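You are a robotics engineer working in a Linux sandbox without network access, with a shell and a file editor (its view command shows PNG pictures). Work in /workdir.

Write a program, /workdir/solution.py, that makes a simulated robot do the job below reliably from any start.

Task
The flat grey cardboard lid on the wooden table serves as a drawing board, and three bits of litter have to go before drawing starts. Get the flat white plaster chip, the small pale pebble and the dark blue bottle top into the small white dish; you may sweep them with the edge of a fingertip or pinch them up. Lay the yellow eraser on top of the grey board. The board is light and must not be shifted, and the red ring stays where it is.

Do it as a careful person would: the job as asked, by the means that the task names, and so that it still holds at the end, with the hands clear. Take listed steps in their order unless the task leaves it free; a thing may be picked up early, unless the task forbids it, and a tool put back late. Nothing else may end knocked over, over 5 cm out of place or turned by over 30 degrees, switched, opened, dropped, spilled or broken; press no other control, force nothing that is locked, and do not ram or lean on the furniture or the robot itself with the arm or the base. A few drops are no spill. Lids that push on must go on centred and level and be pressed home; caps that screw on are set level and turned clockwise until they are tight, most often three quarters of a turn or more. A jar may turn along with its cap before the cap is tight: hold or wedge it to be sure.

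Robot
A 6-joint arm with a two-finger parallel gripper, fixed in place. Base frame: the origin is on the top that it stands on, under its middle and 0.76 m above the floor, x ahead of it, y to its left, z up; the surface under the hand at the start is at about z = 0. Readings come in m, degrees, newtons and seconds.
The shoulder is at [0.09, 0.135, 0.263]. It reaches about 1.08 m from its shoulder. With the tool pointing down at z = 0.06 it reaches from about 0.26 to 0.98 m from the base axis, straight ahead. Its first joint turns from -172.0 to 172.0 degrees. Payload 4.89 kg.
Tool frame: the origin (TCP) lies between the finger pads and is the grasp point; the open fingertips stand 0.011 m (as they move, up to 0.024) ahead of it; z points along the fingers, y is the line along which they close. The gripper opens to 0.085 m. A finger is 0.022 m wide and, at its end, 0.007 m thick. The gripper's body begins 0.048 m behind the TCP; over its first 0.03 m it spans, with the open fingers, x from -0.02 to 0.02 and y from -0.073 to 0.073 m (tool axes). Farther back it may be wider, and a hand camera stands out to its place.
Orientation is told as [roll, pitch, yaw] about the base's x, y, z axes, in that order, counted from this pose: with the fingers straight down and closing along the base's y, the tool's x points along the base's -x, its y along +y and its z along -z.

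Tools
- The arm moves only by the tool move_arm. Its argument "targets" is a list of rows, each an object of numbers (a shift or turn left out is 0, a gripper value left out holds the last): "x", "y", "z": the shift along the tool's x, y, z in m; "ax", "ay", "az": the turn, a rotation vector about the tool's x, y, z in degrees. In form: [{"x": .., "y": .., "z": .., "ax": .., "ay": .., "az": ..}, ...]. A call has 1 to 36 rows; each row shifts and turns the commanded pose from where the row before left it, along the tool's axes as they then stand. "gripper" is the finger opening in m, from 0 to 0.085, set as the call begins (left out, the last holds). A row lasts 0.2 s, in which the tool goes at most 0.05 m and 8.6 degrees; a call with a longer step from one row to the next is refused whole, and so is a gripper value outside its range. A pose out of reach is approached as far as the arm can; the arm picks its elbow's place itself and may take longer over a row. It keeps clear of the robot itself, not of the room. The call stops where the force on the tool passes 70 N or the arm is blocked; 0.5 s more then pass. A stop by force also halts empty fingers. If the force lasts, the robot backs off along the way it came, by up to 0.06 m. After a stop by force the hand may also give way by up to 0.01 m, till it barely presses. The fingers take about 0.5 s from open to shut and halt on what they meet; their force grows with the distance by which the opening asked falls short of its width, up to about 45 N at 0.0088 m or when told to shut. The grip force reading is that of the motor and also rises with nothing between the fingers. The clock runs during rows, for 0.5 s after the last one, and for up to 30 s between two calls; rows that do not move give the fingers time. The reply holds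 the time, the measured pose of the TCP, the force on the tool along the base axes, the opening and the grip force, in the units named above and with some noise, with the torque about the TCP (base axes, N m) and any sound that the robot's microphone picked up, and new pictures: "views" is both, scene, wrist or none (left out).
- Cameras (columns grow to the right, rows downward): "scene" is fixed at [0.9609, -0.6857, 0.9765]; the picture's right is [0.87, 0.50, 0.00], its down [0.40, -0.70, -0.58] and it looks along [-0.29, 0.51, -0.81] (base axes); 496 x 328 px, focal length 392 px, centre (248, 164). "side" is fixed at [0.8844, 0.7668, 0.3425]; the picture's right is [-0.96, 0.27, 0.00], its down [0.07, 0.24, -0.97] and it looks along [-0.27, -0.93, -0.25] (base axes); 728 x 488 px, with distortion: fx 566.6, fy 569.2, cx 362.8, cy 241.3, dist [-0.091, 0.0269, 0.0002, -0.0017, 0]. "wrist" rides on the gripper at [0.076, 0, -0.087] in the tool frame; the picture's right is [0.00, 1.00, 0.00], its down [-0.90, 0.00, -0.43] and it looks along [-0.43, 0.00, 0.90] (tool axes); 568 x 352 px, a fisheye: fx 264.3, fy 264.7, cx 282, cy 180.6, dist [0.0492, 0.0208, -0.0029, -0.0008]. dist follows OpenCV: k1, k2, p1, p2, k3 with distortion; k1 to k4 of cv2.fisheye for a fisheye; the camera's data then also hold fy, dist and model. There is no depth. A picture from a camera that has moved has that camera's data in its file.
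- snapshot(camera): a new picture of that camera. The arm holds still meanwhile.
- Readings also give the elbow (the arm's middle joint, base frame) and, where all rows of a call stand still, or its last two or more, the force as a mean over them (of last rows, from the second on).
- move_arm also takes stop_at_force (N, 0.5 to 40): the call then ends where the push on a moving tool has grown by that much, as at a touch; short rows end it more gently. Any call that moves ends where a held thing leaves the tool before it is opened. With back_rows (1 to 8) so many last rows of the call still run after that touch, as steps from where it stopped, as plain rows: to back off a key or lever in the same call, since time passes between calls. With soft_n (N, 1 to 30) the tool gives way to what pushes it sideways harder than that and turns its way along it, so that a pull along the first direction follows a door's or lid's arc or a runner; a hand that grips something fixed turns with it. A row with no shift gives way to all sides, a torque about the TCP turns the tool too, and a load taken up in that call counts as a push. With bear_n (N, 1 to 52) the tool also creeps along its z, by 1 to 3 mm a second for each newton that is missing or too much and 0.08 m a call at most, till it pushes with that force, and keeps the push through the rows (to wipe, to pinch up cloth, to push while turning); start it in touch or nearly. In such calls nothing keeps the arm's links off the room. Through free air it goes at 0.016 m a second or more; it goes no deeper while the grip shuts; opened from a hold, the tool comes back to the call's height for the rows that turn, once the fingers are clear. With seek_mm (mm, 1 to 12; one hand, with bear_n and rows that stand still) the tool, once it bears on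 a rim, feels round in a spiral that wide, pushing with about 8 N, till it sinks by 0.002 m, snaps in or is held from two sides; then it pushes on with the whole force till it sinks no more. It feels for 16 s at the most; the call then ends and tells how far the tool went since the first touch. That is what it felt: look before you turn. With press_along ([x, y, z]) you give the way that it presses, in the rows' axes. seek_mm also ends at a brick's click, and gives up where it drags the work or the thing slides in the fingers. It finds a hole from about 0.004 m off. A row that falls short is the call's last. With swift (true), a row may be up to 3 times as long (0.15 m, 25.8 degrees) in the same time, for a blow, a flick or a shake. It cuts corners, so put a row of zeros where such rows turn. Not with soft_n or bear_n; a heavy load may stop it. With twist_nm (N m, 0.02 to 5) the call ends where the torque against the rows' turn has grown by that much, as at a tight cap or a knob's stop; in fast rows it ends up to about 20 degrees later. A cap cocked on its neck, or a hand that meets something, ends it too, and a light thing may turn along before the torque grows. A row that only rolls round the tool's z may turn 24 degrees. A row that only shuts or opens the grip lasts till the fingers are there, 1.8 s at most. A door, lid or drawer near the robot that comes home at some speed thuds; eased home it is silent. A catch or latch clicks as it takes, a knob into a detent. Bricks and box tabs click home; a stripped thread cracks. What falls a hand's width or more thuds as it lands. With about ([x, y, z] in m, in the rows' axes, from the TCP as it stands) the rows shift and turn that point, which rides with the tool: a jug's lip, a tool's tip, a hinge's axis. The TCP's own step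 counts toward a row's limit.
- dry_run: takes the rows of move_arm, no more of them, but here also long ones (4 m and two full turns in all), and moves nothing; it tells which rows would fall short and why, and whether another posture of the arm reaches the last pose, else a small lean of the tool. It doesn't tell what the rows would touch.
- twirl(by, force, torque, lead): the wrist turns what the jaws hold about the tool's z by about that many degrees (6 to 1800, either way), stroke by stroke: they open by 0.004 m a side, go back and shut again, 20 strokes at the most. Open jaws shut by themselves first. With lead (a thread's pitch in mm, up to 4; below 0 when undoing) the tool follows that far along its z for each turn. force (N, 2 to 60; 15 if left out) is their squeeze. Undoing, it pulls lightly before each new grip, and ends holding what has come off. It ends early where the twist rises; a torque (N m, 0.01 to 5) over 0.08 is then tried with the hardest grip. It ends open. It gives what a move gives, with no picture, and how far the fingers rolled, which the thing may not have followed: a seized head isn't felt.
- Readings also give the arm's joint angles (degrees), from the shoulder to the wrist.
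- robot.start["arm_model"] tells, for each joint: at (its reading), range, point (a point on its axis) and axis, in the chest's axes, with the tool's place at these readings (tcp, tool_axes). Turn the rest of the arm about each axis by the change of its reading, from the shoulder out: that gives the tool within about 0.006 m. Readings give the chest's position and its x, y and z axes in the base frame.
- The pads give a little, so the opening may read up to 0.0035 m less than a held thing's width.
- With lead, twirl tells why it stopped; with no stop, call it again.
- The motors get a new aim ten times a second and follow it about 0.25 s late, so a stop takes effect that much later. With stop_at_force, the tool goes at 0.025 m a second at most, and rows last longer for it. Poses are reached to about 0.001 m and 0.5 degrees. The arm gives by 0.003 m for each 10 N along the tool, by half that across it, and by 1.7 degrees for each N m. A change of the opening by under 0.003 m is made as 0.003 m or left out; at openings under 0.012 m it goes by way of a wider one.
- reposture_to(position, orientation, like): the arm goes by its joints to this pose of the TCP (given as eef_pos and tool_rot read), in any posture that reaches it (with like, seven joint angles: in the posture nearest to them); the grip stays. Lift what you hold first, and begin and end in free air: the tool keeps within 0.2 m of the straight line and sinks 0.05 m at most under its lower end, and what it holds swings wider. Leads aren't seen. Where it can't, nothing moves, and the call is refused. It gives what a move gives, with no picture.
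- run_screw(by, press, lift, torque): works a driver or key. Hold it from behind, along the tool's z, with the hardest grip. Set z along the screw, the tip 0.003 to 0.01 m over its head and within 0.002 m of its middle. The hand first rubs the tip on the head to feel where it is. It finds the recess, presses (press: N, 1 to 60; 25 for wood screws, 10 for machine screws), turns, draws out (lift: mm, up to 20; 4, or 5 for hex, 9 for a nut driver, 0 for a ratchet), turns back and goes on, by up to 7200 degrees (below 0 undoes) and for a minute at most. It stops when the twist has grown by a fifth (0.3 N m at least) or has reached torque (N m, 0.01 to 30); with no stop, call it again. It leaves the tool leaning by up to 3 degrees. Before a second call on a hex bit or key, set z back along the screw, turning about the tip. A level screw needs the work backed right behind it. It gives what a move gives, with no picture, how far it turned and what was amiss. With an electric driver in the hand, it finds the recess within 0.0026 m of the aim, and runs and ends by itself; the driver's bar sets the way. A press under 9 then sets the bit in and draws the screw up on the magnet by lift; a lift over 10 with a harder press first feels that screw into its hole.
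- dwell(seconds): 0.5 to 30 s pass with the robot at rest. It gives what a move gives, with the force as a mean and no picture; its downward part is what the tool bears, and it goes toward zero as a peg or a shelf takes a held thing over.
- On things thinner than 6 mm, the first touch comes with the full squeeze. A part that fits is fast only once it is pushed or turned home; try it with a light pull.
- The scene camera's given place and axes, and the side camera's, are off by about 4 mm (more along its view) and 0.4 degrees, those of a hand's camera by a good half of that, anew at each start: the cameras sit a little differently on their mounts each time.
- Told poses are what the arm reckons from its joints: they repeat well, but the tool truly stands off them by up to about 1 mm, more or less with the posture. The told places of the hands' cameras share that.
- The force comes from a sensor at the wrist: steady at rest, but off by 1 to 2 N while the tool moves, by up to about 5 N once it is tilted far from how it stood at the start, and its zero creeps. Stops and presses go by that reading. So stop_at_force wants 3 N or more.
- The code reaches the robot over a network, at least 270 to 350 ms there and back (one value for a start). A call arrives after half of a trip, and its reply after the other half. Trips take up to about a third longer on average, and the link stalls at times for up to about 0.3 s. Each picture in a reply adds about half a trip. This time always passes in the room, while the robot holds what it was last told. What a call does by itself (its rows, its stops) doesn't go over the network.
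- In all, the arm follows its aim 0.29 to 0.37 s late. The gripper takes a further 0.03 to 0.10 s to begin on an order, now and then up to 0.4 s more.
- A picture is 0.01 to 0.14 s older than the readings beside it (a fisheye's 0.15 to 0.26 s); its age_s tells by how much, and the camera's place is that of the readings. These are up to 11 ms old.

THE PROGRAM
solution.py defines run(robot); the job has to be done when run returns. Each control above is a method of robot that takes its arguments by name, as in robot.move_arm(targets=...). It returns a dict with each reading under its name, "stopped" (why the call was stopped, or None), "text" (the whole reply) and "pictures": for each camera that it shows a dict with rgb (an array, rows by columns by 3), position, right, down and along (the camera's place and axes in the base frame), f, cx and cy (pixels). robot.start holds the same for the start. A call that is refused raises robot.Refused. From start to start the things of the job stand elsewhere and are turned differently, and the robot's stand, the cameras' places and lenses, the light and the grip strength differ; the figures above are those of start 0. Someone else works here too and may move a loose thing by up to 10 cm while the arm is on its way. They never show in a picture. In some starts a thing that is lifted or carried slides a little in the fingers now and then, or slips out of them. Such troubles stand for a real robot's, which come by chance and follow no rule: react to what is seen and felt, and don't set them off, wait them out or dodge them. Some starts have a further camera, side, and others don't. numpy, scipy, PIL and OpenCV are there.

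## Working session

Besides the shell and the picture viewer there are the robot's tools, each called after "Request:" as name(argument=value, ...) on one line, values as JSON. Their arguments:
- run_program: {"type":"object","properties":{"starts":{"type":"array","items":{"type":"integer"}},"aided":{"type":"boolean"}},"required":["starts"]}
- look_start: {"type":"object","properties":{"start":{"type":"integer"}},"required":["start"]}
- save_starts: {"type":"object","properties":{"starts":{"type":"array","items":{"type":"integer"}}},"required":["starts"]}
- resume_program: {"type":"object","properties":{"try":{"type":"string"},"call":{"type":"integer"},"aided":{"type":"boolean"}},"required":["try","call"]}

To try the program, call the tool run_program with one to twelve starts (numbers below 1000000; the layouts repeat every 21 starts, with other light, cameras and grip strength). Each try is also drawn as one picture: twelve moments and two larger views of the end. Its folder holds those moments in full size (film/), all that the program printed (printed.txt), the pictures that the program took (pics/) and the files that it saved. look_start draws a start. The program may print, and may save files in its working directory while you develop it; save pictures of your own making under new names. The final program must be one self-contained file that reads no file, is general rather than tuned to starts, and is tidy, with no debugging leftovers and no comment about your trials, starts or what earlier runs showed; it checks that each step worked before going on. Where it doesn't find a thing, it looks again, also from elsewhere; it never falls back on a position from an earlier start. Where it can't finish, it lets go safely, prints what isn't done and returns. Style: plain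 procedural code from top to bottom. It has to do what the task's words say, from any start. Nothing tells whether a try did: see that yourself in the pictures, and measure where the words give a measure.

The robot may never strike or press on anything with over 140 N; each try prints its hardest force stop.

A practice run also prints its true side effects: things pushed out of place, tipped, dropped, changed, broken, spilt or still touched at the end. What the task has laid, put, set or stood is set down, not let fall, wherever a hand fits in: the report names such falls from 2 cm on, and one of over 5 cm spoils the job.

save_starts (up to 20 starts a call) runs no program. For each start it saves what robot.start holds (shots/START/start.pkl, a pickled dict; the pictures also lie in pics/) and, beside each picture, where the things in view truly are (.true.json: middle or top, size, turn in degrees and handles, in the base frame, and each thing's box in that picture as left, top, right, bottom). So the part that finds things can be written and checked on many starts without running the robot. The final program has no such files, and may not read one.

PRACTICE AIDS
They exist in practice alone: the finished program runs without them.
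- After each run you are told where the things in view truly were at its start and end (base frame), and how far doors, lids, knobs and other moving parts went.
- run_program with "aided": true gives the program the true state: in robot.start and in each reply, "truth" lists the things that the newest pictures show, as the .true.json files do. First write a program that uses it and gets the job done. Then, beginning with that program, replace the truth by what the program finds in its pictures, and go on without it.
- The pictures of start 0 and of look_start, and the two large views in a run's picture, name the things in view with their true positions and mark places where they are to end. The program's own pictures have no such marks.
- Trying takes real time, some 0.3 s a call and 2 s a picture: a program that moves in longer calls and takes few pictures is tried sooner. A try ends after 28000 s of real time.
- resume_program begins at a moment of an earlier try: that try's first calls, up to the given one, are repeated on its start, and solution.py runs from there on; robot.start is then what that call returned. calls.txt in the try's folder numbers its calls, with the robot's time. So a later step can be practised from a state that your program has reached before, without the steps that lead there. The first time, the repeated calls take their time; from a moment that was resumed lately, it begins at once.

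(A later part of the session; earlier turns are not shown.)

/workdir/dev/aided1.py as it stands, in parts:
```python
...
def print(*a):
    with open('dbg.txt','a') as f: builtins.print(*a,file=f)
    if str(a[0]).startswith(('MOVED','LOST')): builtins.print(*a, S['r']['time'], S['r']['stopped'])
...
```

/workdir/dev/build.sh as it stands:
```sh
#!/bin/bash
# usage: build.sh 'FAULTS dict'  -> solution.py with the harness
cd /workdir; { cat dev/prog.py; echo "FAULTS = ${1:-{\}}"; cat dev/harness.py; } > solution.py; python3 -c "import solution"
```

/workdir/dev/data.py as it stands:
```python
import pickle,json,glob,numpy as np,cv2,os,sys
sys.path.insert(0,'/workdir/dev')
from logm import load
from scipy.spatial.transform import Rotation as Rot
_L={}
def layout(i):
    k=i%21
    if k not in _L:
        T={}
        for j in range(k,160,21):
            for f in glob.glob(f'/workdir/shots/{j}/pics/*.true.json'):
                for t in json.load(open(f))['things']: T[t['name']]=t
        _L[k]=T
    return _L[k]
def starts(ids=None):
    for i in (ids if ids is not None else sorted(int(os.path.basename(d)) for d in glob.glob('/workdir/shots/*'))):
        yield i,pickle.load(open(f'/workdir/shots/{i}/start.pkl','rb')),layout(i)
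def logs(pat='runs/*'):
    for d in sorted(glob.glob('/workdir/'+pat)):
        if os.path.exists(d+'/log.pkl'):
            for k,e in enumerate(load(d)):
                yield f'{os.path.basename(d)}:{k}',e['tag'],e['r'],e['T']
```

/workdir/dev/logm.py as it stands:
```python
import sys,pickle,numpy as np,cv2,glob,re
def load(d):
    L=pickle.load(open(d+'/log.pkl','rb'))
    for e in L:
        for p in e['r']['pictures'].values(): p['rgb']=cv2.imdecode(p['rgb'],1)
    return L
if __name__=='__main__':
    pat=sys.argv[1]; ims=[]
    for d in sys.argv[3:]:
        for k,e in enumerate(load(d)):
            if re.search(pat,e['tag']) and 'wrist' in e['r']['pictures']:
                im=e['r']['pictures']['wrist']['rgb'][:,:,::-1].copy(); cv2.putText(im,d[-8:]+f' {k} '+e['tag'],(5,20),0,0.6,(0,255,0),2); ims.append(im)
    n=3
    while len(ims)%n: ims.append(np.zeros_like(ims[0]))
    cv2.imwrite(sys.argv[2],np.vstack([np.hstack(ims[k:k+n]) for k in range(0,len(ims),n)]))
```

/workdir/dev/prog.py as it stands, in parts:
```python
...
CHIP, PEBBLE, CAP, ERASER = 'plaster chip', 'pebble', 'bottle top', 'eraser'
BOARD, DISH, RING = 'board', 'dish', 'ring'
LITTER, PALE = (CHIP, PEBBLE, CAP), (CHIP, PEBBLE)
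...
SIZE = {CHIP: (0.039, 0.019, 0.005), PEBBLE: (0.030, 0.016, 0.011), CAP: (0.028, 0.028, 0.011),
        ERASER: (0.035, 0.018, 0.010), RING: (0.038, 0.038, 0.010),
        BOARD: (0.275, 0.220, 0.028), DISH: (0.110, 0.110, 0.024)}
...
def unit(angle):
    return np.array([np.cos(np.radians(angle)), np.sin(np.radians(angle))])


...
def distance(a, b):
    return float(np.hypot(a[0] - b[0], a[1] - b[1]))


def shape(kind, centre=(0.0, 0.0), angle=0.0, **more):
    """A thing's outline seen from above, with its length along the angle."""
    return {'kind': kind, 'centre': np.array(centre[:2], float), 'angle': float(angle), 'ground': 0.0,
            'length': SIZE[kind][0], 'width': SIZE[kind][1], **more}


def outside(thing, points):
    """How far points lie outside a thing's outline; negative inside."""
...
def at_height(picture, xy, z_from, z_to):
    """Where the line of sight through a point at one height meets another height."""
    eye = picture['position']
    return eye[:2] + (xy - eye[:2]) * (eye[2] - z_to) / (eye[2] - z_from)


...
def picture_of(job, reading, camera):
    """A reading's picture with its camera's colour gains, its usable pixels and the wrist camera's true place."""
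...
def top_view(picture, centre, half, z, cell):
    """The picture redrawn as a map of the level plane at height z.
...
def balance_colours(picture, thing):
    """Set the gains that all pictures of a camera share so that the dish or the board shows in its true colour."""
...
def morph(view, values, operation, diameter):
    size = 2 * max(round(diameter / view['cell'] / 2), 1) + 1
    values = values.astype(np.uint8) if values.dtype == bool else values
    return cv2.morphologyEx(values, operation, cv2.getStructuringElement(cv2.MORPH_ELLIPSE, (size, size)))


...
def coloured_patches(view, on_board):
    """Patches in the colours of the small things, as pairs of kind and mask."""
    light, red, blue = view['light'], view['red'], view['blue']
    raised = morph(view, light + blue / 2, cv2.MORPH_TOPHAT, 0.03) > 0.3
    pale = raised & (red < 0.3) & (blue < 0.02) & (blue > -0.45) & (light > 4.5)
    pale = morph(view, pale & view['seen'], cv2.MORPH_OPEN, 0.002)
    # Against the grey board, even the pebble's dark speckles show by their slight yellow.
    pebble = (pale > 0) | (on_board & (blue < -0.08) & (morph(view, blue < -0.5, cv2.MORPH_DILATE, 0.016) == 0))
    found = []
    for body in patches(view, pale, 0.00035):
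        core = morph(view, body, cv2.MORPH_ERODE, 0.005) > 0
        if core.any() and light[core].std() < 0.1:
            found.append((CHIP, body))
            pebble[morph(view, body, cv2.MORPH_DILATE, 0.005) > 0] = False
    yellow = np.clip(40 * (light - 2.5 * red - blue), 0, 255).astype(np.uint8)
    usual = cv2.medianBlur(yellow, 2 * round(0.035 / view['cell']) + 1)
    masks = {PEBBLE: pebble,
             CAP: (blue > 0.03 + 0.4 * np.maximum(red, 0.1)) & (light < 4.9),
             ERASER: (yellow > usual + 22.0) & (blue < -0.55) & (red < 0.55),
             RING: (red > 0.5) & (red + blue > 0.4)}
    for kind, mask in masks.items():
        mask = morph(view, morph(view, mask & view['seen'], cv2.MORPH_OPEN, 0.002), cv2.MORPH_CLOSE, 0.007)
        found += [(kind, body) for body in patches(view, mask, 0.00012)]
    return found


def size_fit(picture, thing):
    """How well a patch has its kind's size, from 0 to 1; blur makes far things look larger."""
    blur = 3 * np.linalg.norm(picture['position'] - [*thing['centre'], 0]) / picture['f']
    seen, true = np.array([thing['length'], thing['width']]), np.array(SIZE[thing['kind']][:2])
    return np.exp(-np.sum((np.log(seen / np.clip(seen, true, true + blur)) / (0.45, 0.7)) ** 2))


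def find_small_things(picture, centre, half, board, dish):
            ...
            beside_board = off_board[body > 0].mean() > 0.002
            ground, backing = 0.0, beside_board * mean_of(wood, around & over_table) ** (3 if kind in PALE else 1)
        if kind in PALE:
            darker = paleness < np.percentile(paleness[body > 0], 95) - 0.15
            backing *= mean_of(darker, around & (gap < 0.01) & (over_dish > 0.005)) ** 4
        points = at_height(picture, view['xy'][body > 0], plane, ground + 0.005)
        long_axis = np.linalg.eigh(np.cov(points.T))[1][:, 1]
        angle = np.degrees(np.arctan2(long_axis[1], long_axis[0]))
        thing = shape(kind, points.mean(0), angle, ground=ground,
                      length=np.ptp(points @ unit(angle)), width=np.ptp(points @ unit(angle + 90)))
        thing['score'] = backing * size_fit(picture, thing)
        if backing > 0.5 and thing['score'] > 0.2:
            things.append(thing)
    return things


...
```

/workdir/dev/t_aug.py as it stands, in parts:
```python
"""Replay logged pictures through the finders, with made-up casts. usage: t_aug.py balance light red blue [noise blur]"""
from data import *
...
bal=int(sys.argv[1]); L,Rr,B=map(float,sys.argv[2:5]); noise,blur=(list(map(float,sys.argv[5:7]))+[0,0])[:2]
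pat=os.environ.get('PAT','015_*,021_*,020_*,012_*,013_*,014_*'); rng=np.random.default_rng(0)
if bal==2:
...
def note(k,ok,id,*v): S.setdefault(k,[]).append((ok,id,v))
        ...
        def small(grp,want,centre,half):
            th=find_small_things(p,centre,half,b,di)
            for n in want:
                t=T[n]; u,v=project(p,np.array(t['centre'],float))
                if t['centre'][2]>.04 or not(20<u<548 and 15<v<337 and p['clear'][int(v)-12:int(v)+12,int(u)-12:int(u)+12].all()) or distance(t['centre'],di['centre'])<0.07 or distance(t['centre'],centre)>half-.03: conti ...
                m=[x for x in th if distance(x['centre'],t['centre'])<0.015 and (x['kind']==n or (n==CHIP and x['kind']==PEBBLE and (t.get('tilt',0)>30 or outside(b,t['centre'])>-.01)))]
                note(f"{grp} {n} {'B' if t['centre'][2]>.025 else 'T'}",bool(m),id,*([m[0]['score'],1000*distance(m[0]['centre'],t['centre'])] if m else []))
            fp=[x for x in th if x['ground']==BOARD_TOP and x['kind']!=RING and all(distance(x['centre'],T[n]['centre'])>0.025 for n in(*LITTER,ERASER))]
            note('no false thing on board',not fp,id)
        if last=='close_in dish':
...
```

View /workdir/dev/m1.png

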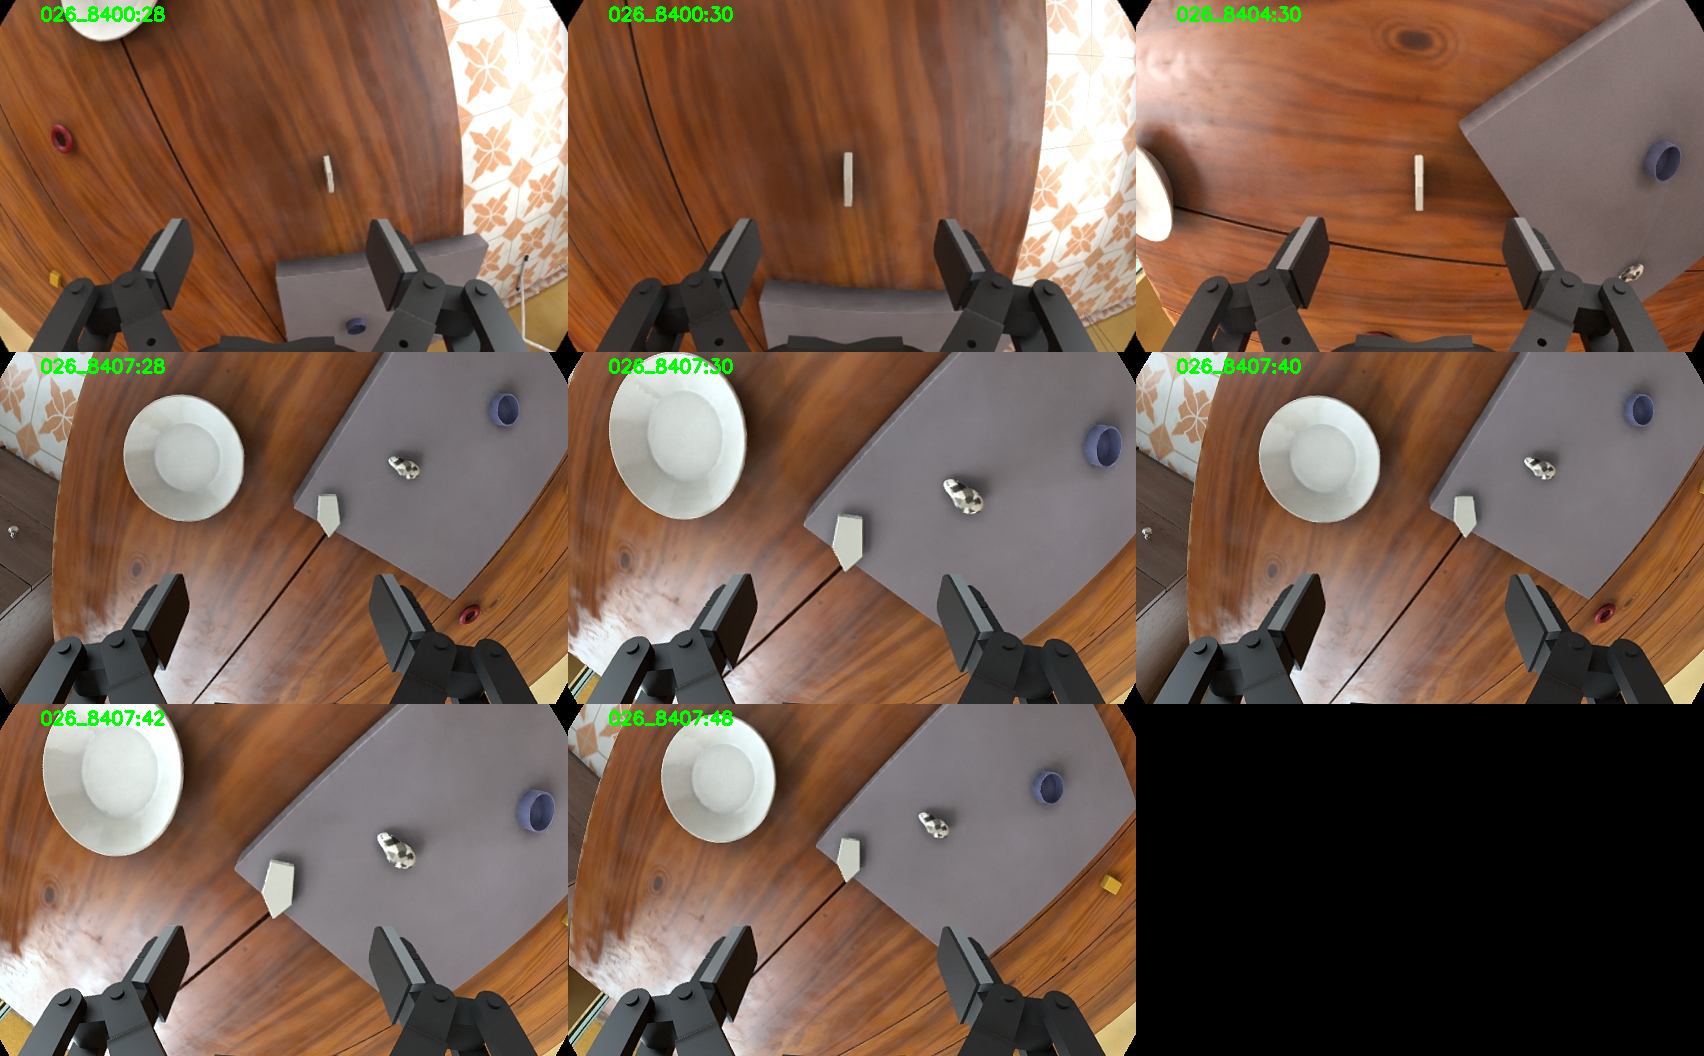

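```bash
cd /workdir/dev && cat > t_case2.py <<'E'
from data import *
from prog import *
np.set_printoptions(precision=3,suppress=True,linewidth=220)
ims=[]
for spec in sys.argv[1:]:
    rs,n=spec.split(':'); run,i=rs.split('_'); Lg=load(f'/workdir/runs/{run}_start{i}'); T0=layout(int(i))
    job={'gains':{'scene':np.ones(3),'wrist':np.ones(3)},'mount_error':np.zeros(3)}
    for e in Lg[1:]:
        if 'wrist' not in e['r']['pictures']: continue
        T={**T0,**e['T']}; b=shape(BOARD,T['shoe box lid']['centre'],T['shoe box lid']['yaw']); di=shape(DISH,T['trinket dish']['centre'])
        if e['mount'] is not None: job['mount_error']=e['mount']
        p=picture_of(job,e['r'],'wrist')
        if e['tag'].endswith('close_in board'): balance_colours(p,b)
        if e['n']==int(n):
            k=e['tag'].split('close_in ')[-1]; c=at_height(p,np.array(T[k]['centre'][:2]),T[k]['centre'][2],0.005)
            v=top_view(p,c,0.08,0.005,0.0007); ob=outside(b,at_height(p,v['xy'],0.005,0.033))
            light,red,blue=v['light'],v['red'],v['blue']; th=morph(v,light+blue/2,cv2.MORPH_TOPHAT,0.03)
            pale=(th>0.3)&(red<0.3)&(blue<0.02)&(blue>-0.45)&(light>4.5)
            body=np.zeros(light.shape+(3,))
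            for kk,m in coloured_patches(v,ob<-0.008): body[m>0]={CHIP:(255,255,255),PEBBLE:(0,255,0)}.get(kk,(255,0,0))
            print(spec,[round(float(x[114,114]),2) for x in(light,red,blue,th)],p['gains'])
            ims.append(np.vstack([v['rgb'][:,:,::-1].clip(0,255)]+[np.dstack([x]*3) for x in(np.clip(th*400,0,255),pale*255)]+[body]).astype(np.uint8))
cv2.imwrite('m1.png',np.hstack(ims))
E
python t_case2.py 026_8407:28 026_8407:30 026_8407:40 026_8407:42 026_8407:48 026_8407:90 026_8400:30
```

```text
026_8407:28 [5.08, 0.04, -0.1, 0.74] [0.872 0.82  0.792]
026_8407:30 [5.14, 0.05, -0.09, 0.82] [0.872 0.82  0.792]
026_8407:40 [5.11, 0.04, -0.09, 0.82] [0.875 0.823 0.793]
026_8407:42 [5.2, 0.04, -0.09, 0.86] [0.875 0.823 0.793]
026_8407:48 [5.14, 0.04, -0.09, 0.82] [0.875 0.823 0.793]
026_8407:90 [4.72, 0.06, -0.1, 0.51] [0.875 0.823 0.793]
026_8400:30 [5.15, 0.08, -0.11, 1.31] [0.997 0.993 0.994]
```

View /workdir/dev/m1.png

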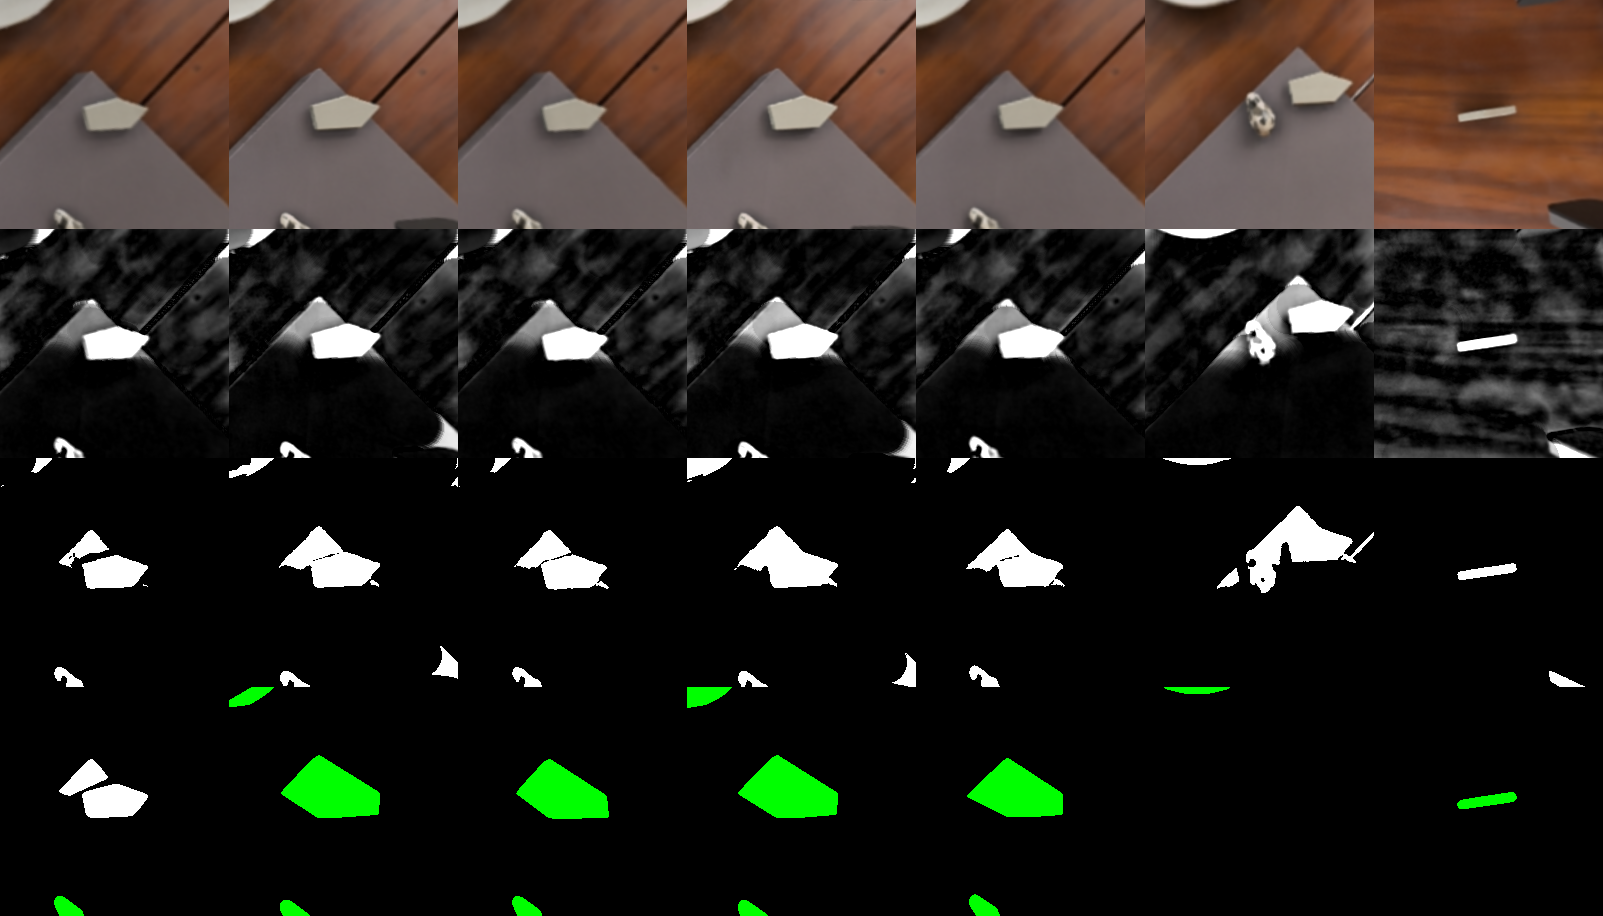

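```bash
cd /workdir/dev && cp prog.py prog_v5.py && python - <<'E'
s=open('prog.py').read()
def rep(a,b):
    global s
    assert s.count(a)==1,(s.count(a),a)
    s=s.replace(a,b)
rep('''    pale = raised & (red < 0.3) & (blue < 0.02) & (blue > -0.45) & (light > 4.5)
''','''    creamy = (blue < np.interp(light, (4.75, 5.15), (-0.04, 0.03))) & (blue > -0.45) & (red < 0.3)
    pale = raised & creamy & (light > 4.5)
''')
rep('''    """How well a patch has its kind's size, from 0 to 1; blur makes far things look larger."""
''','''    """How well a patch has its kind's size, flat or on edge, from 0 to 1; blur makes far things look larger."""
''')
rep('''    seen, true = np.array([thing['length'], thing['width']]), np.array(SIZE[thing['kind']][:2])
    return np.exp(-np.sum((np.log(seen / np.clip(seen, true, true + blur)) / (0.45, 0.7)) ** 2))
''','''    seen, size = np.array([thing['length'], thing['width']]), np.array(SIZE[thing['kind']])
    flat, on_edge = (np.exp(-np.sum((np.log(seen / np.clip(seen, true, true + blur)) / (0.45, 0.7)) ** 2))
                     for true in (size[[0, 1]], size[[0, 2]]))
    return max(flat, on_edge / 2)
''')
rep('''        thing = shape(kind, points.mean(0), angle, ground=ground,
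                      length=np.ptp(points @ unit(angle)), width=np.ptp(points @ unit(angle + 90)))
''','''        length, width = np.ptp(points @ unit(angle)), np.ptp(points @ unit(angle + 90))
        if kind == PEBBLE and length > 3.5 * width:
            kind = CHIP
        thing = shape(kind, points.mean(0), angle, ground=ground, length=length, width=width)
''')
open('prog.py','w').write(s)
s=open('t_aug.py').read()
s=s.replace("note('no false thing on board',not fp,id)","note('no false thing on board',not fp,id); note('no false pale on table',not [x for x in th if x['ground']==0 and x['kind'] in PALE and all(distance(x['centre'],T[n]['centre'])>0.03 for n in PALE)],id)")
s=s.replace("from prog import *\nimport prog","import importlib; prog=importlib.import_module(os.environ.get('MOD','prog')); globals().update({k:v for k,v in vars(prog).items() if not k.startswith('__')})")
s=s.replace("'015_*,021_*,020_*,012_*,013_*,014_*'","'026_*,015_*,021_*,020_*,012_*,013_*,014_*'")
open('t_aug.py','w').write(s)
E
python t_case.py 026_8400:28 026_8400:30 026_8404:30 026_8407:30 026_8407:40 026_8407:42 026_8407:48 026_8407:90
time (python t_aug.py 1 0 0 0 > a1.txt & MOD=prog_v5 python t_aug.py 1 0 0 0 > a2.txt; wait); cat a1.txt;  grep -v ' 0/' a2.txt
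```

```text
026_8400:28 clear_away plaster chip/close_in plaster chip [0.632, -0.028, 0.009] 90 [0.997 0.993 0.994] out 0.11342037151458816
     plaster chip [ 0.633 -0.028] 0.0 0.042 0.008 0.5
026_8400:30 clear_away plaster chip/close_in plaster chip [0.632, -0.028, 0.009] 90 [0.997 0.993 0.994] out 0.11342037151458816
     plaster chip [ 0.633 -0.029] 0.0 0.041 0.007 0.5
026_8404:30 clear_away plaster chip/close_in plaster chip [0.545, -0.421, 0.009] 90 [0.834 0.863 0.882] out 0.04078743757706475
     plaster chip [ 0.548 -0.419] 0.0 0.043 0.007 0.5
026_8407:30 clear_away plaster chip/close_in plaster chip [0.509, -0.308, 0.031] 0 [0.872 0.82  0.792] out -0.010220779386421464
     plaster chip [ 0.508 -0.309] 0.028 0.041 0.02 0.98
     pebble [ 0.483 -0.235] 0.028 0.033 0.016 0.98
026_8407:40 clear_away plaster chip/close_in plaster chip [0.509, -0.308, 0.031] 0 [0.875 0.823 0.793] out -0.010220779386421464
     plaster chip [ 0.508 -0.308] 0.028 0.04 0.021 0.98
     pebble [ 0.479 -0.243] 0.028 0.02 0.011 0.36
026_8407:42 clear_away plaster chip/close_in plaster chip [0.509, -0.308, 0.031] 0 [0.875 0.823 0.793] out -0.010220779386421464
     plaster chip [ 0.507 -0.309] 0.028 0.042 0.021 0.98
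     pebble [ 0.483 -0.235] 0.028 0.033 0.016 0.99
026_8407:48 clear_away plaster chip/search plaster chip/close_in plaster chip [0.509, -0.308, 0.031] 0 [0.875 0.823 0.793] out -0.010220779386421464
     plaster chip [ 0.507 -0.309] 0.028 0.04 0.021 0.98
     pebble [ 0.482 -0.236] 0.028 0.032 0.016 0.99
026_8407:90 clear_away pebble/close_in pebble [0.472, -0.292, 0.032] 21 [0.875 0.823 0.793] out -0.013126370977443014
     plaster chip [ 0.508 -0.308] 0.028 0.04 0.021 0.96
     pebble [ 0.472 -0.291] 0.028 0.03 0.016 0.99
== ['1', '0', '0', '0'] 57 starts
board                          0/114 [0.65  0.694 0.762]  []
close bottle top B             0/118 [0.8   0.868 0.943] [1.8 4.5] []
close bottle top T             0/ 66 [0.484 0.492 0.995] [1.7 6. ] []
close eraser B                 0/  6 [0.9   0.904 0.926] [1.5 2.9] []
close eraser T                 0/172 [0.478 0.779 0.994] [1.7 7.4] []
close pebble B                 0/118 [0.852 0.89  0.962] [1.7 4. ] []
close pebble T                 0/ 78 [0.549 0.725 0.923] [1.9 6.6] []
close plaster chip B           0/122 [0.745 0.965 0.992] [2.4 6. ] []
close plaster chip T           2/ 92 [0.489 0.497 0.997] [2.4 5.1] ['013_28:220', '013_28:230']
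dish                           0/539 [0.693 0.764 0.897]  []
dish first                     0/ 57 [0.731 0.749 0.9  ]  []
in dish bottle top             0/134   []
in dish pebble                 0/177   []
in dish plaster chip           2/217   ['020_506:118', '020_506:156']
no false pale on table        82/954   ['026_8401:50', '026_8402:10', '026_8402:30', '026_8402:50', '026_8402:84', '026_8402:120']
no false thing on board        3/954   ['015_204:34', '015_204:52', '020_508:84']
not in dish bottle top         0/121   []
not in dish pebble             0/ 78   []
not in dish plaster chip       0/ 38   []
scene board                    0/ 57   []
scene dish                     0/ 57   []
scene eraser                   0/ 57   []
wide bottle top B              0/ 70 [0.974 0.983 0.993] [1.4 3.3] []
wide pebble B                  0/ 67 [0.803 0.878 0.96 ] [1.7 3.9] []
wide plaster chip B            0/ 59 [0.951 0.965 0.987] [2.6 6.9] []
== ['1', '0', '0', '0'] 57 starts
close pebble B                 4/118 [0.854 0.89  0.96 ] [1.7 4.1] ['026_8407:90', '026_8407:100', '026_8407:222', '026_8407:232']
close plaster chip B           5/122 [0.539 0.958 0.992] [2.4 6. ] ['026_8407:30', '026_8407:40', '026_8407:42', '026_8407:178', '026_8407:188']
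close plaster chip T          10/ 92 [0.257 0.309 0.998] [2.4 5.1] ['026_8400:30', '026_8400:42', '026_8400:158', '026_8400:170', '026_8404:30', '026_8404:42']
in dish plaster chip           2/217   ['020_506:118', '020_506:156']
no false pale on table        55/954   ['026_8401:50', '026_8402:10', '026_8402:50', '026_8402:120', '026_8409:28', '026_8409:66']
no false thing on board        3/954   ['015_204:34', '015_204:52', '020_508:84']
wide plaster chip B            1/ 59 [0.951 0.968 0.988] [2.5 6.9] ['026_8407:38']
real	5m13.143s
user	10m11.675s
sys	0m4.364s
```

```bash
cd /workdir && dev/build.sh "{CHIP:0.5,PEBBLE:0.35,CAP:0.55,ERASER:0.4,'A':1}" && echo ok
```

```text
ok
```

Request:
run_program(starts=[8400,8404,8407,8403,8405,8406,8408,8410,8412,8414,8415,8417], aided=true)

```text
start 8400: the program ran to its end; ended at 311 s after 159 calls; force stops 0; side effects: none; picture: runs/027_start8400/film.png
truly, at the start (base frame, m): plaster chip middle [0.834, 0.067, 0.031], turned 76.0 degrees; trinket dish middle [0.388, -0.142, 0.012], turned -163.0 degrees; pebble middle [0.93, 0.031, 0.032], turned 76.0 degrees; bottle top middle [0.856, -0.052, 0.034], turned 76.0 degrees; eraser middle [0.662, -0.502, 0.005], turned 34.0 degrees; shoe box lid middle [0.866, -0.013, 0.014], turned 76.0 degrees; curtain ring middle [0.488, -0.29, 0.005], turned 180.0 degrees
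truly, at the end (base frame, m): plaster chip middle [0.383, -0.155, 0.011], turned 66.0 degrees; trinket dish middle [0.388, -0.142, 0.012], turned -163.0 degrees; pebble middle [0.405, -0.134, 0.012], turned 113.0 degrees; bottle top middle [0.377, -0.127, 0.014], turned 16.0 degrees; eraser middle [0.865, -0.013, 0.033], turned 89.0 degrees; shoe box lid middle [0.866, -0.013, 0.014], turned 76.0 degrees
The plaster chip slipped out of the fingers.
The pebble slipped out of the fingers.
The bottle top slipped out of the fingers.
The eraser slipped out of the fingers.
Done: the litter is in the dish and the eraser lies on the board.
t 311.0 calls 159 cpu 11

start 8404: the program ran to its end; ended at 304 s after 159 calls; force stops 0; side effects: none; picture: runs/027_start8404/film.png
truly, at the start (base frame, m): plaster chip middle [0.337, -0.234, 0.031], turned 92.0 degrees; trinket dish middle [0.759, -0.572, 0.012], turned -101.0 degrees; pebble middle [0.439, -0.243, 0.032], turned 92.0 degrees; bottle top middle [0.391, -0.343, 0.034], turned 92.0 degrees; eraser middle [0.748, -0.083, 0.005], turned 84.0 degrees; shoe box lid middle [0.39, -0.303, 0.014], turned 92.0 degrees; curtain ring middle [0.698, -0.287, 0.005], turned -45.0 degrees
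truly, at the end (base frame, m): plaster chip middle [0.749, -0.58, 0.011], turned 51.0 degrees; trinket dish middle [0.759, -0.572, 0.012], turned -101.0 degrees; pebble middle [0.777, -0.572, 0.012], turned 110.0 degrees; bottle top middle [0.759, -0.553, 0.014], turned 62.0 degrees; eraser middle [0.388, -0.301, 0.033], turned -133.0 degrees; shoe box lid middle [0.39, -0.303, 0.014], turned 92.0 degrees; curtain ring middle [0.698, -0.287, 0.005], turned -45.0 degrees
The plaster chip slipped out of the fingers.
The pebble slipped out of the fingers.
The bottle top slipped out of the fingers.
The eraser slipped out of the fingers.
Done: the litter is in the dish and the eraser lies on the board.
t 303.8 calls 159 cpu 11

start 8407: the program ran to its end; ended at 310 s after 159 calls; force stops 0; side effects: none; picture: runs/027_start8407/film.png
truly, at the start (base frame, m): plaster chip middle [0.562, -0.174, 0.031], turned -45.0 degrees; trinket dish middle [0.432, -0.415, 0.012], turned -77.0 degrees; pebble middle [0.482, -0.238, 0.032], turned -45.0 degrees; bottle top middle [0.448, -0.131, 0.034], turned -45.0 degrees; eraser middle [0.564, 0.036, 0.005], turned 159.0 degrees; shoe box lid middle [0.477, -0.16, 0.014], turned -45.0 degrees; curtain ring middle [0.717, -0.131, 0.005], turned -45.0 degrees
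truly, at the end (base frame, m): plaster chip middle [0.425, -0.426, 0.011], turned -140.0 degrees; trinket dish middle [0.432, -0.415, 0.012], turned -77.0 degrees; pebble middle [0.447, -0.416, 0.012], turned -83.0 degrees; bottle top middle [0.434, -0.399, 0.022], turned -150.0 degrees; eraser middle [0.472, -0.159, 0.033], turned 69.0 degrees; shoe box lid middle [0.477, -0.16, 0.014], turned -45.0 degrees; curtain ring middle [0.717, -0.131, 0.005], turned -45.0 degrees
The plaster chip slipped out of the fingers.
The pebble slipped out of the fingers.
The bottle top slipped out of the fingers.
The eraser slipped out of the fingers.
Done: the litter is in the dish and the eraser lies on the board.
t 309.3 calls 159 cpu 11

start 8403: the program ran to its end; ended at 304 s after 159 calls; force stops 0; side effects: none; picture: runs/027_start8403/film.png
truly, at the start (base frame, m): plaster chip middle [0.545, -0.426, 0.031], turned 23.0 degrees; trinket dish middle [0.639, -0.696, 0.012], turned -33.0 degrees; pebble middle [0.575, -0.524, 0.032], turned 23.0 degrees; bottle top middle [0.464, -0.517, 0.034], turned 23.0 degrees; eraser middle [0.64, -0.049, 0.005], turned 134.0 degrees; shoe box lid middle [0.501, -0.501, 0.014], turned 23.0 degrees
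truly, at the end (base frame, m): plaster chip middle [0.626, -0.703, 0.011], turned 41.0 degrees; trinket dish middle [0.639, -0.696, 0.012], turned -33.0 degrees; pebble middle [0.652, -0.701, 0.012], turned -84.0 degrees; bottle top middle [0.643, -0.675, 0.014], turned -12.0 degrees; eraser middle [0.501, -0.5, 0.033], turned 41.0 degrees; shoe box lid middle [0.501, -0.501, 0.014], turned 23.0 degrees; curtain ring middle [0.713, -0.303, 0.005], turned -45.0 degrees
The plaster chip slipped out of the fingers.
The pebble slipped out of the fingers.
The bottle top slipped out of the fingers.
The eraser slipped out of the fingers.
Done: the litter is in the dish and the eraser lies on the board.
t 303.7 calls 159 cpu 11

start 8405: the program ran to its end; ended at 311 s after 159 calls; force stops 0; side effects: none; picture: runs/027_start8405/film.png
truly, at the start (base frame, m): plaster chip middle [0.808, -0.047, 0.031], turned 74.0 degrees; trinket dish middle [0.54, 0.146, 0.012], turned 94.0 degrees; pebble middle [0.903, -0.086, 0.032], turned 74.0 degrees; bottle top middle [0.826, -0.167, 0.034], turned 74.0 degrees; eraser middle [0.513, -0.312, 0.005], turned 114.0 degrees; shoe box lid middle [0.837, -0.129, 0.014], turned 74.0 degrees; curtain ring middle [0.516, -0.149, 0.005], turned 135.0 degrees
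truly, at the end (base frame, m): plaster chip middle [0.544, 0.132, 0.011], turned -72.0 degrees; trinket dish middle [0.54, 0.146, 0.012], turned 94.0 degrees; pebble middle [0.55, 0.163, 0.012], turned 171.0 degrees; bottle top middle [0.522, 0.151, 0.014], turned 71.0 degrees; eraser middle [0.836, -0.129, 0.033], turned 81.0 degrees; shoe box lid middle [0.837, -0.129, 0.014], turned 74.0 degrees; curtain ring middle [0.516, -0.149, 0.005], turned 135.0 degrees
The plaster chip slipped out of the fingers.
The pebble slipped out of the fingers.
The bottle top slipped out of the fingers.
The eraser slipped out of the fingers.
Done: the litter is in the dish and the eraser lies on the board.
t 310.7 calls 159 cpu 11

start 8406: the program ran to its end; ended at 456 s after 233 calls; force stops 0; side effects: none; picture: runs/027_start8406/film.png
truly, at the start (base frame, m): plaster chip middle [0.436, -0.261, 0.031], turned -45.0 degrees; trinket dish middle [0.488, -0.404, 0.012], turned 136.0 degrees; pebble middle [0.355, -0.325, 0.032], turned -45.0 degrees; bottle top middle [0.322, -0.218, 0.034], turned -45.0 degrees; eraser middle [0.586, -0.025, 0.005], turned -95.0 degrees; shoe box lid middle [0.35, -0.247, 0.014], turned -45.0 degrees
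truly, at the end (base frame, m): plaster chip middle [0.48, -0.344, 0.003], turned 95.0 degrees; trinket dish middle [0.489, -0.405, 0.012], turned 135.0 degrees; pebble middle [0.506, -0.407, 0.012], turned 96.0 degrees; bottle top middle [0.487, -0.389, 0.014], turned -76.0 degrees; eraser middle [0.348, -0.247, 0.033], turned -131.0 degrees; shoe box lid middle [0.35, -0.247, 0.014], turned -45.0 degrees; curtain ring middle [0.607, -0.197, 0.005], turned -45.0 degrees
The plaster chip slipped out of the fingers.
The pebble slipped out of the fingers.
The bottle top slipped out of the fingers.
The eraser slipped out of the fingers.
Not done: the plaster chip is not seen in the dish.
t 456.0 calls 233 cpu 27

start 8408: the program ran to its end; ended at 310 s after 162 calls; force stops 0; side effects: none; picture: runs/027_start8408/film.png
truly, at the start (base frame, m): plaster chip middle [0.311, -0.39, 0.031], turned -173.0 degrees; trinket dish middle [0.606, -0.473, 0.012], turned 155.0 degrees; pebble middle [0.311, -0.288, 0.032], turned -173.0 degrees; bottle top middle [0.415, -0.327, 0.034], turned -173.0 degrees; eraser middle [0.598, -0.243, 0.005], turned 143.0 degrees; shoe box lid middle [0.375, -0.332, 0.014], turned -173.0 degrees; curtain ring middle [0.666, -0.256, 0.005], turned -45.0 degrees
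truly, at the end (base frame, m): plaster chip middle [0.584, -0.467, 0.011], turned -12.0 degrees; trinket dish middle [0.604, -0.475, 0.012], turned 154.0 degrees; pebble middle [0.611, -0.465, 0.012], turned -73.0 degrees; bottle top middle [0.612, -0.491, 0.014], turned 6.0 degrees; eraser middle [0.371, -0.326, 0.033], turned 132.0 degrees; shoe box lid middle [0.376, -0.332, 0.014], turned -173.0 degrees; curtain ring middle [0.666, -0.256, 0.005], turned -45.0 degrees
The plaster chip slipped out of the fingers.
The pebble slipped out of the fingers.
The bottle top slipped out of the fingers.
The eraser slipped out of the fingers.
Done: the litter is in the dish and the eraser lies on the board.
t 309.8 calls 162 cpu 11

start 8410: the program ran to its end; ended at 724 s after 357 calls; force stops 0; side effects: shoe box lid was pushed out of place; picture: runs/027_start8410/film.png
truly, at the start (base frame, m): plaster chip middle [0.812, -0.131, 0.031], turned -144.0 degrees; trinket dish middle [0.568, 0.244, 0.012], turned 160.0 degrees; pebble middle [0.761, -0.042, 0.032], turned -144.0 degrees; bottle top middle [0.872, -0.025, 0.034], turned -144.0 degrees; eraser middle [0.39, -0.286, 0.005], turned -151.0 degrees; shoe box lid middle [0.839, -0.049, 0.014], turned -144.0 degrees
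truly, at the end (base frame, m): plaster chip middle [0.577, 0.234, 0.011], turned -63.0 degrees; trinket dish middle [0.568, 0.244, 0.012], turned 160.0 degrees; pebble middle [0.763, -0.054, 0.004], turned 150.0 degrees; bottle top middle [0.55, 0.252, 0.014], turned -161.0 degrees; eraser middle [0.883, -0.094, 0.033], turned -97.0 degrees; shoe box lid middle [0.884, -0.095, 0.014], turned -133.0 degrees
The plaster chip slipped out of the fingers.
The pebble slipped out of the fingers.
The bottle top slipped out of the fingers.
The eraser slipped out of the fingers.
Not done: the pebble is not seen in the dish.
t 724.2 calls 357 cpu 23

start 8412: the program ran to its end; ended at 350 s after 177 calls; force stops 1, the hardest at 70 N; side effects: none; picture: runs/027_start8412/film.png
truly, at the start (base frame, m): plaster chip middle [0.442, -0.491, 0.031], turned 155.0 degrees; trinket dish middle [0.652, -0.109, 0.012], turned 45.0 degrees; pebble middle [0.495, -0.403, 0.032], turned 155.0 degrees; bottle top middle [0.563, -0.492, 0.034], turned 155.0 degrees; eraser middle [0.287, -0.512, 0.005], turned 55.0 degrees; shoe box lid middle [0.527, -0.475, 0.014], turned 155.0 degrees
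truly, at the end (base frame, m): plaster chip middle [0.653, -0.121, 0.011], turned -102.0 degrees; trinket dish middle [0.652, -0.109, 0.012], turned 45.0 degrees; pebble middle [0.668, -0.099, 0.012], turned -25.0 degrees; bottle top middle [0.639, -0.093, 0.014], turned 173.0 degrees; eraser middle [0.526, -0.474, 0.033], turned 44.0 degrees; shoe box lid middle [0.527, -0.475, 0.014], turned 155.0 degrees; curtain ring middle [0.267, -0.2, 0.005], turned 90.0 degrees
The plaster chip slipped out of the fingers.
The pebble slipped out of the fingers.
The pebble slipped out of the fingers.
The bottle top slipped out of the fingers.
The eraser slipped out of the fingers.
Done: the litter is in the dish and the eraser lies on the board.
t 349.8 calls 177 cpu 12

start 8414: the program ran to its end; ended at 423 s after 212 calls; force stops 0; side effects: none; picture: runs/027_start8414/film.png
truly, at the start (base frame, m): plaster chip middle [0.376, -0.479, 0.031], turned 146.0 degrees; trinket dish middle [0.267, -0.264, 0.012], turned -22.0 degrees; pebble middle [0.442, -0.401, 0.032], turned 146.0 degrees; bottle top middle [0.496, -0.499, 0.034], turned 146.0 degrees; eraser middle [-0.001, -0.632, 0.005], turned 46.0 degrees; shoe box lid middle [0.462, -0.477, 0.014], turned 146.0 degrees
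truly, at the end (base frame, m): plaster chip middle [0.263, -0.28, 0.017], turned 128.0 degrees; trinket dish middle [0.267, -0.264, 0.012], turned -22.0 degrees; pebble middle [0.28, -0.263, 0.012], turned -85.0 degrees; bottle top middle [0.259, -0.246, 0.014], turned 127.0 degrees; eraser middle [0.461, -0.479, 0.033], turned 40.0 degrees; shoe box lid middle [0.463, -0.477, 0.014], turned 146.0 degrees
The plaster chip slipped out of the fingers.
The pebble slipped out of the fingers.
The bottle top slipped out of the fingers.
The eraser slipped out of the fingers.
Done: the litter is in the dish and the eraser lies on the board.
t 423.1 calls 212 cpu 20

start 8415: the program ran to its end; ended at 301 s after 159 calls; force stops 0; side effects: none; picture: runs/027_start8415/film.png
truly, at the start (base frame, m): plaster chip middle [0.459, -0.399, 0.031], turned 19.0 degrees; trinket dish middle [0.665, -0.369, 0.012], turned 86.0 degrees; pebble middle [0.48, -0.499, 0.032], turned 19.0 degrees; bottle top middle [0.37, -0.482, 0.034], turned 19.0 degrees; eraser middle [0.638, 0.021, 0.005], turned -31.0 degrees; shoe box lid middle [0.408, -0.469, 0.014], turned 19.0 degrees
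truly, at the end (base frame, m): plaster chip middle [0.659, -0.381, 0.011], turned 56.0 degrees; trinket dish middle [0.666, -0.369, 0.012], turned 85.0 degrees; pebble middle [0.682, -0.367, 0.012], turned -68.0 degrees; bottle top middle [0.661, -0.352, 0.014], turned 8.0 degrees; eraser middle [0.406, -0.468, 0.033], turned -143.0 degrees; shoe box lid middle [0.408, -0.469, 0.014], turned 19.0 degrees
The plaster chip slipped out of the fingers.
The pebble slipped out of the fingers.
The bottle top slipped out of the fingers.
The eraser slipped out of the fingers.
Done: the litter is in the dish and the eraser lies on the board.
t 301.0 calls 159 cpu 11

start 8417: the program ran to its end; ended at 319 s after 159 calls; force stops 0; side effects: none; picture: runs/027_start8417/film.png
truly, at the start (base frame, m): plaster chip middle [0.602, -0.671, 0.031], turned -110.0 degrees; trinket dish middle [0.607, -0.051, 0.012], turned 46.0 degrees; pebble middle [0.51, -0.626, 0.032], turned -110.0 degrees; bottle top middle [0.592, -0.55, 0.034], turned -110.0 degrees; eraser middle [0.181, -0.542, 0.005], turned -38.0 degrees; shoe box lid middle [0.578, -0.588, 0.014], turned -110.0 degrees; curtain ring middle [0.31, -0.207, 0.005], turned 90.0 degrees
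truly, at the end (base frame, m): plaster chip middle [0.609, -0.064, 0.011], turned -94.0 degrees; trinket dish middle [0.607, -0.051, 0.012], turned 46.0 degrees; pebble middle [0.617, -0.039, 0.012], turned -31.0 degrees; bottle top middle [0.59, -0.04, 0.014], turned -98.0 degrees; eraser middle [0.576, -0.587, 0.033], turned 41.0 degrees; shoe box lid middle [0.578, -0.588, 0.014], turned -110.0 degrees
The plaster chip slipped out of the fingers.
The pebble slipped out of the fingers.
The bottle top slipped out of the fingers.
The eraser slipped out of the fingers.
Done: the litter is in the dish and the eraser lies on the board.
t 318.5 calls 159 cpu 11
```

```bash
cd /workdir && cp dev/prog.py solution.py && echo restored
```

```text
restored
```

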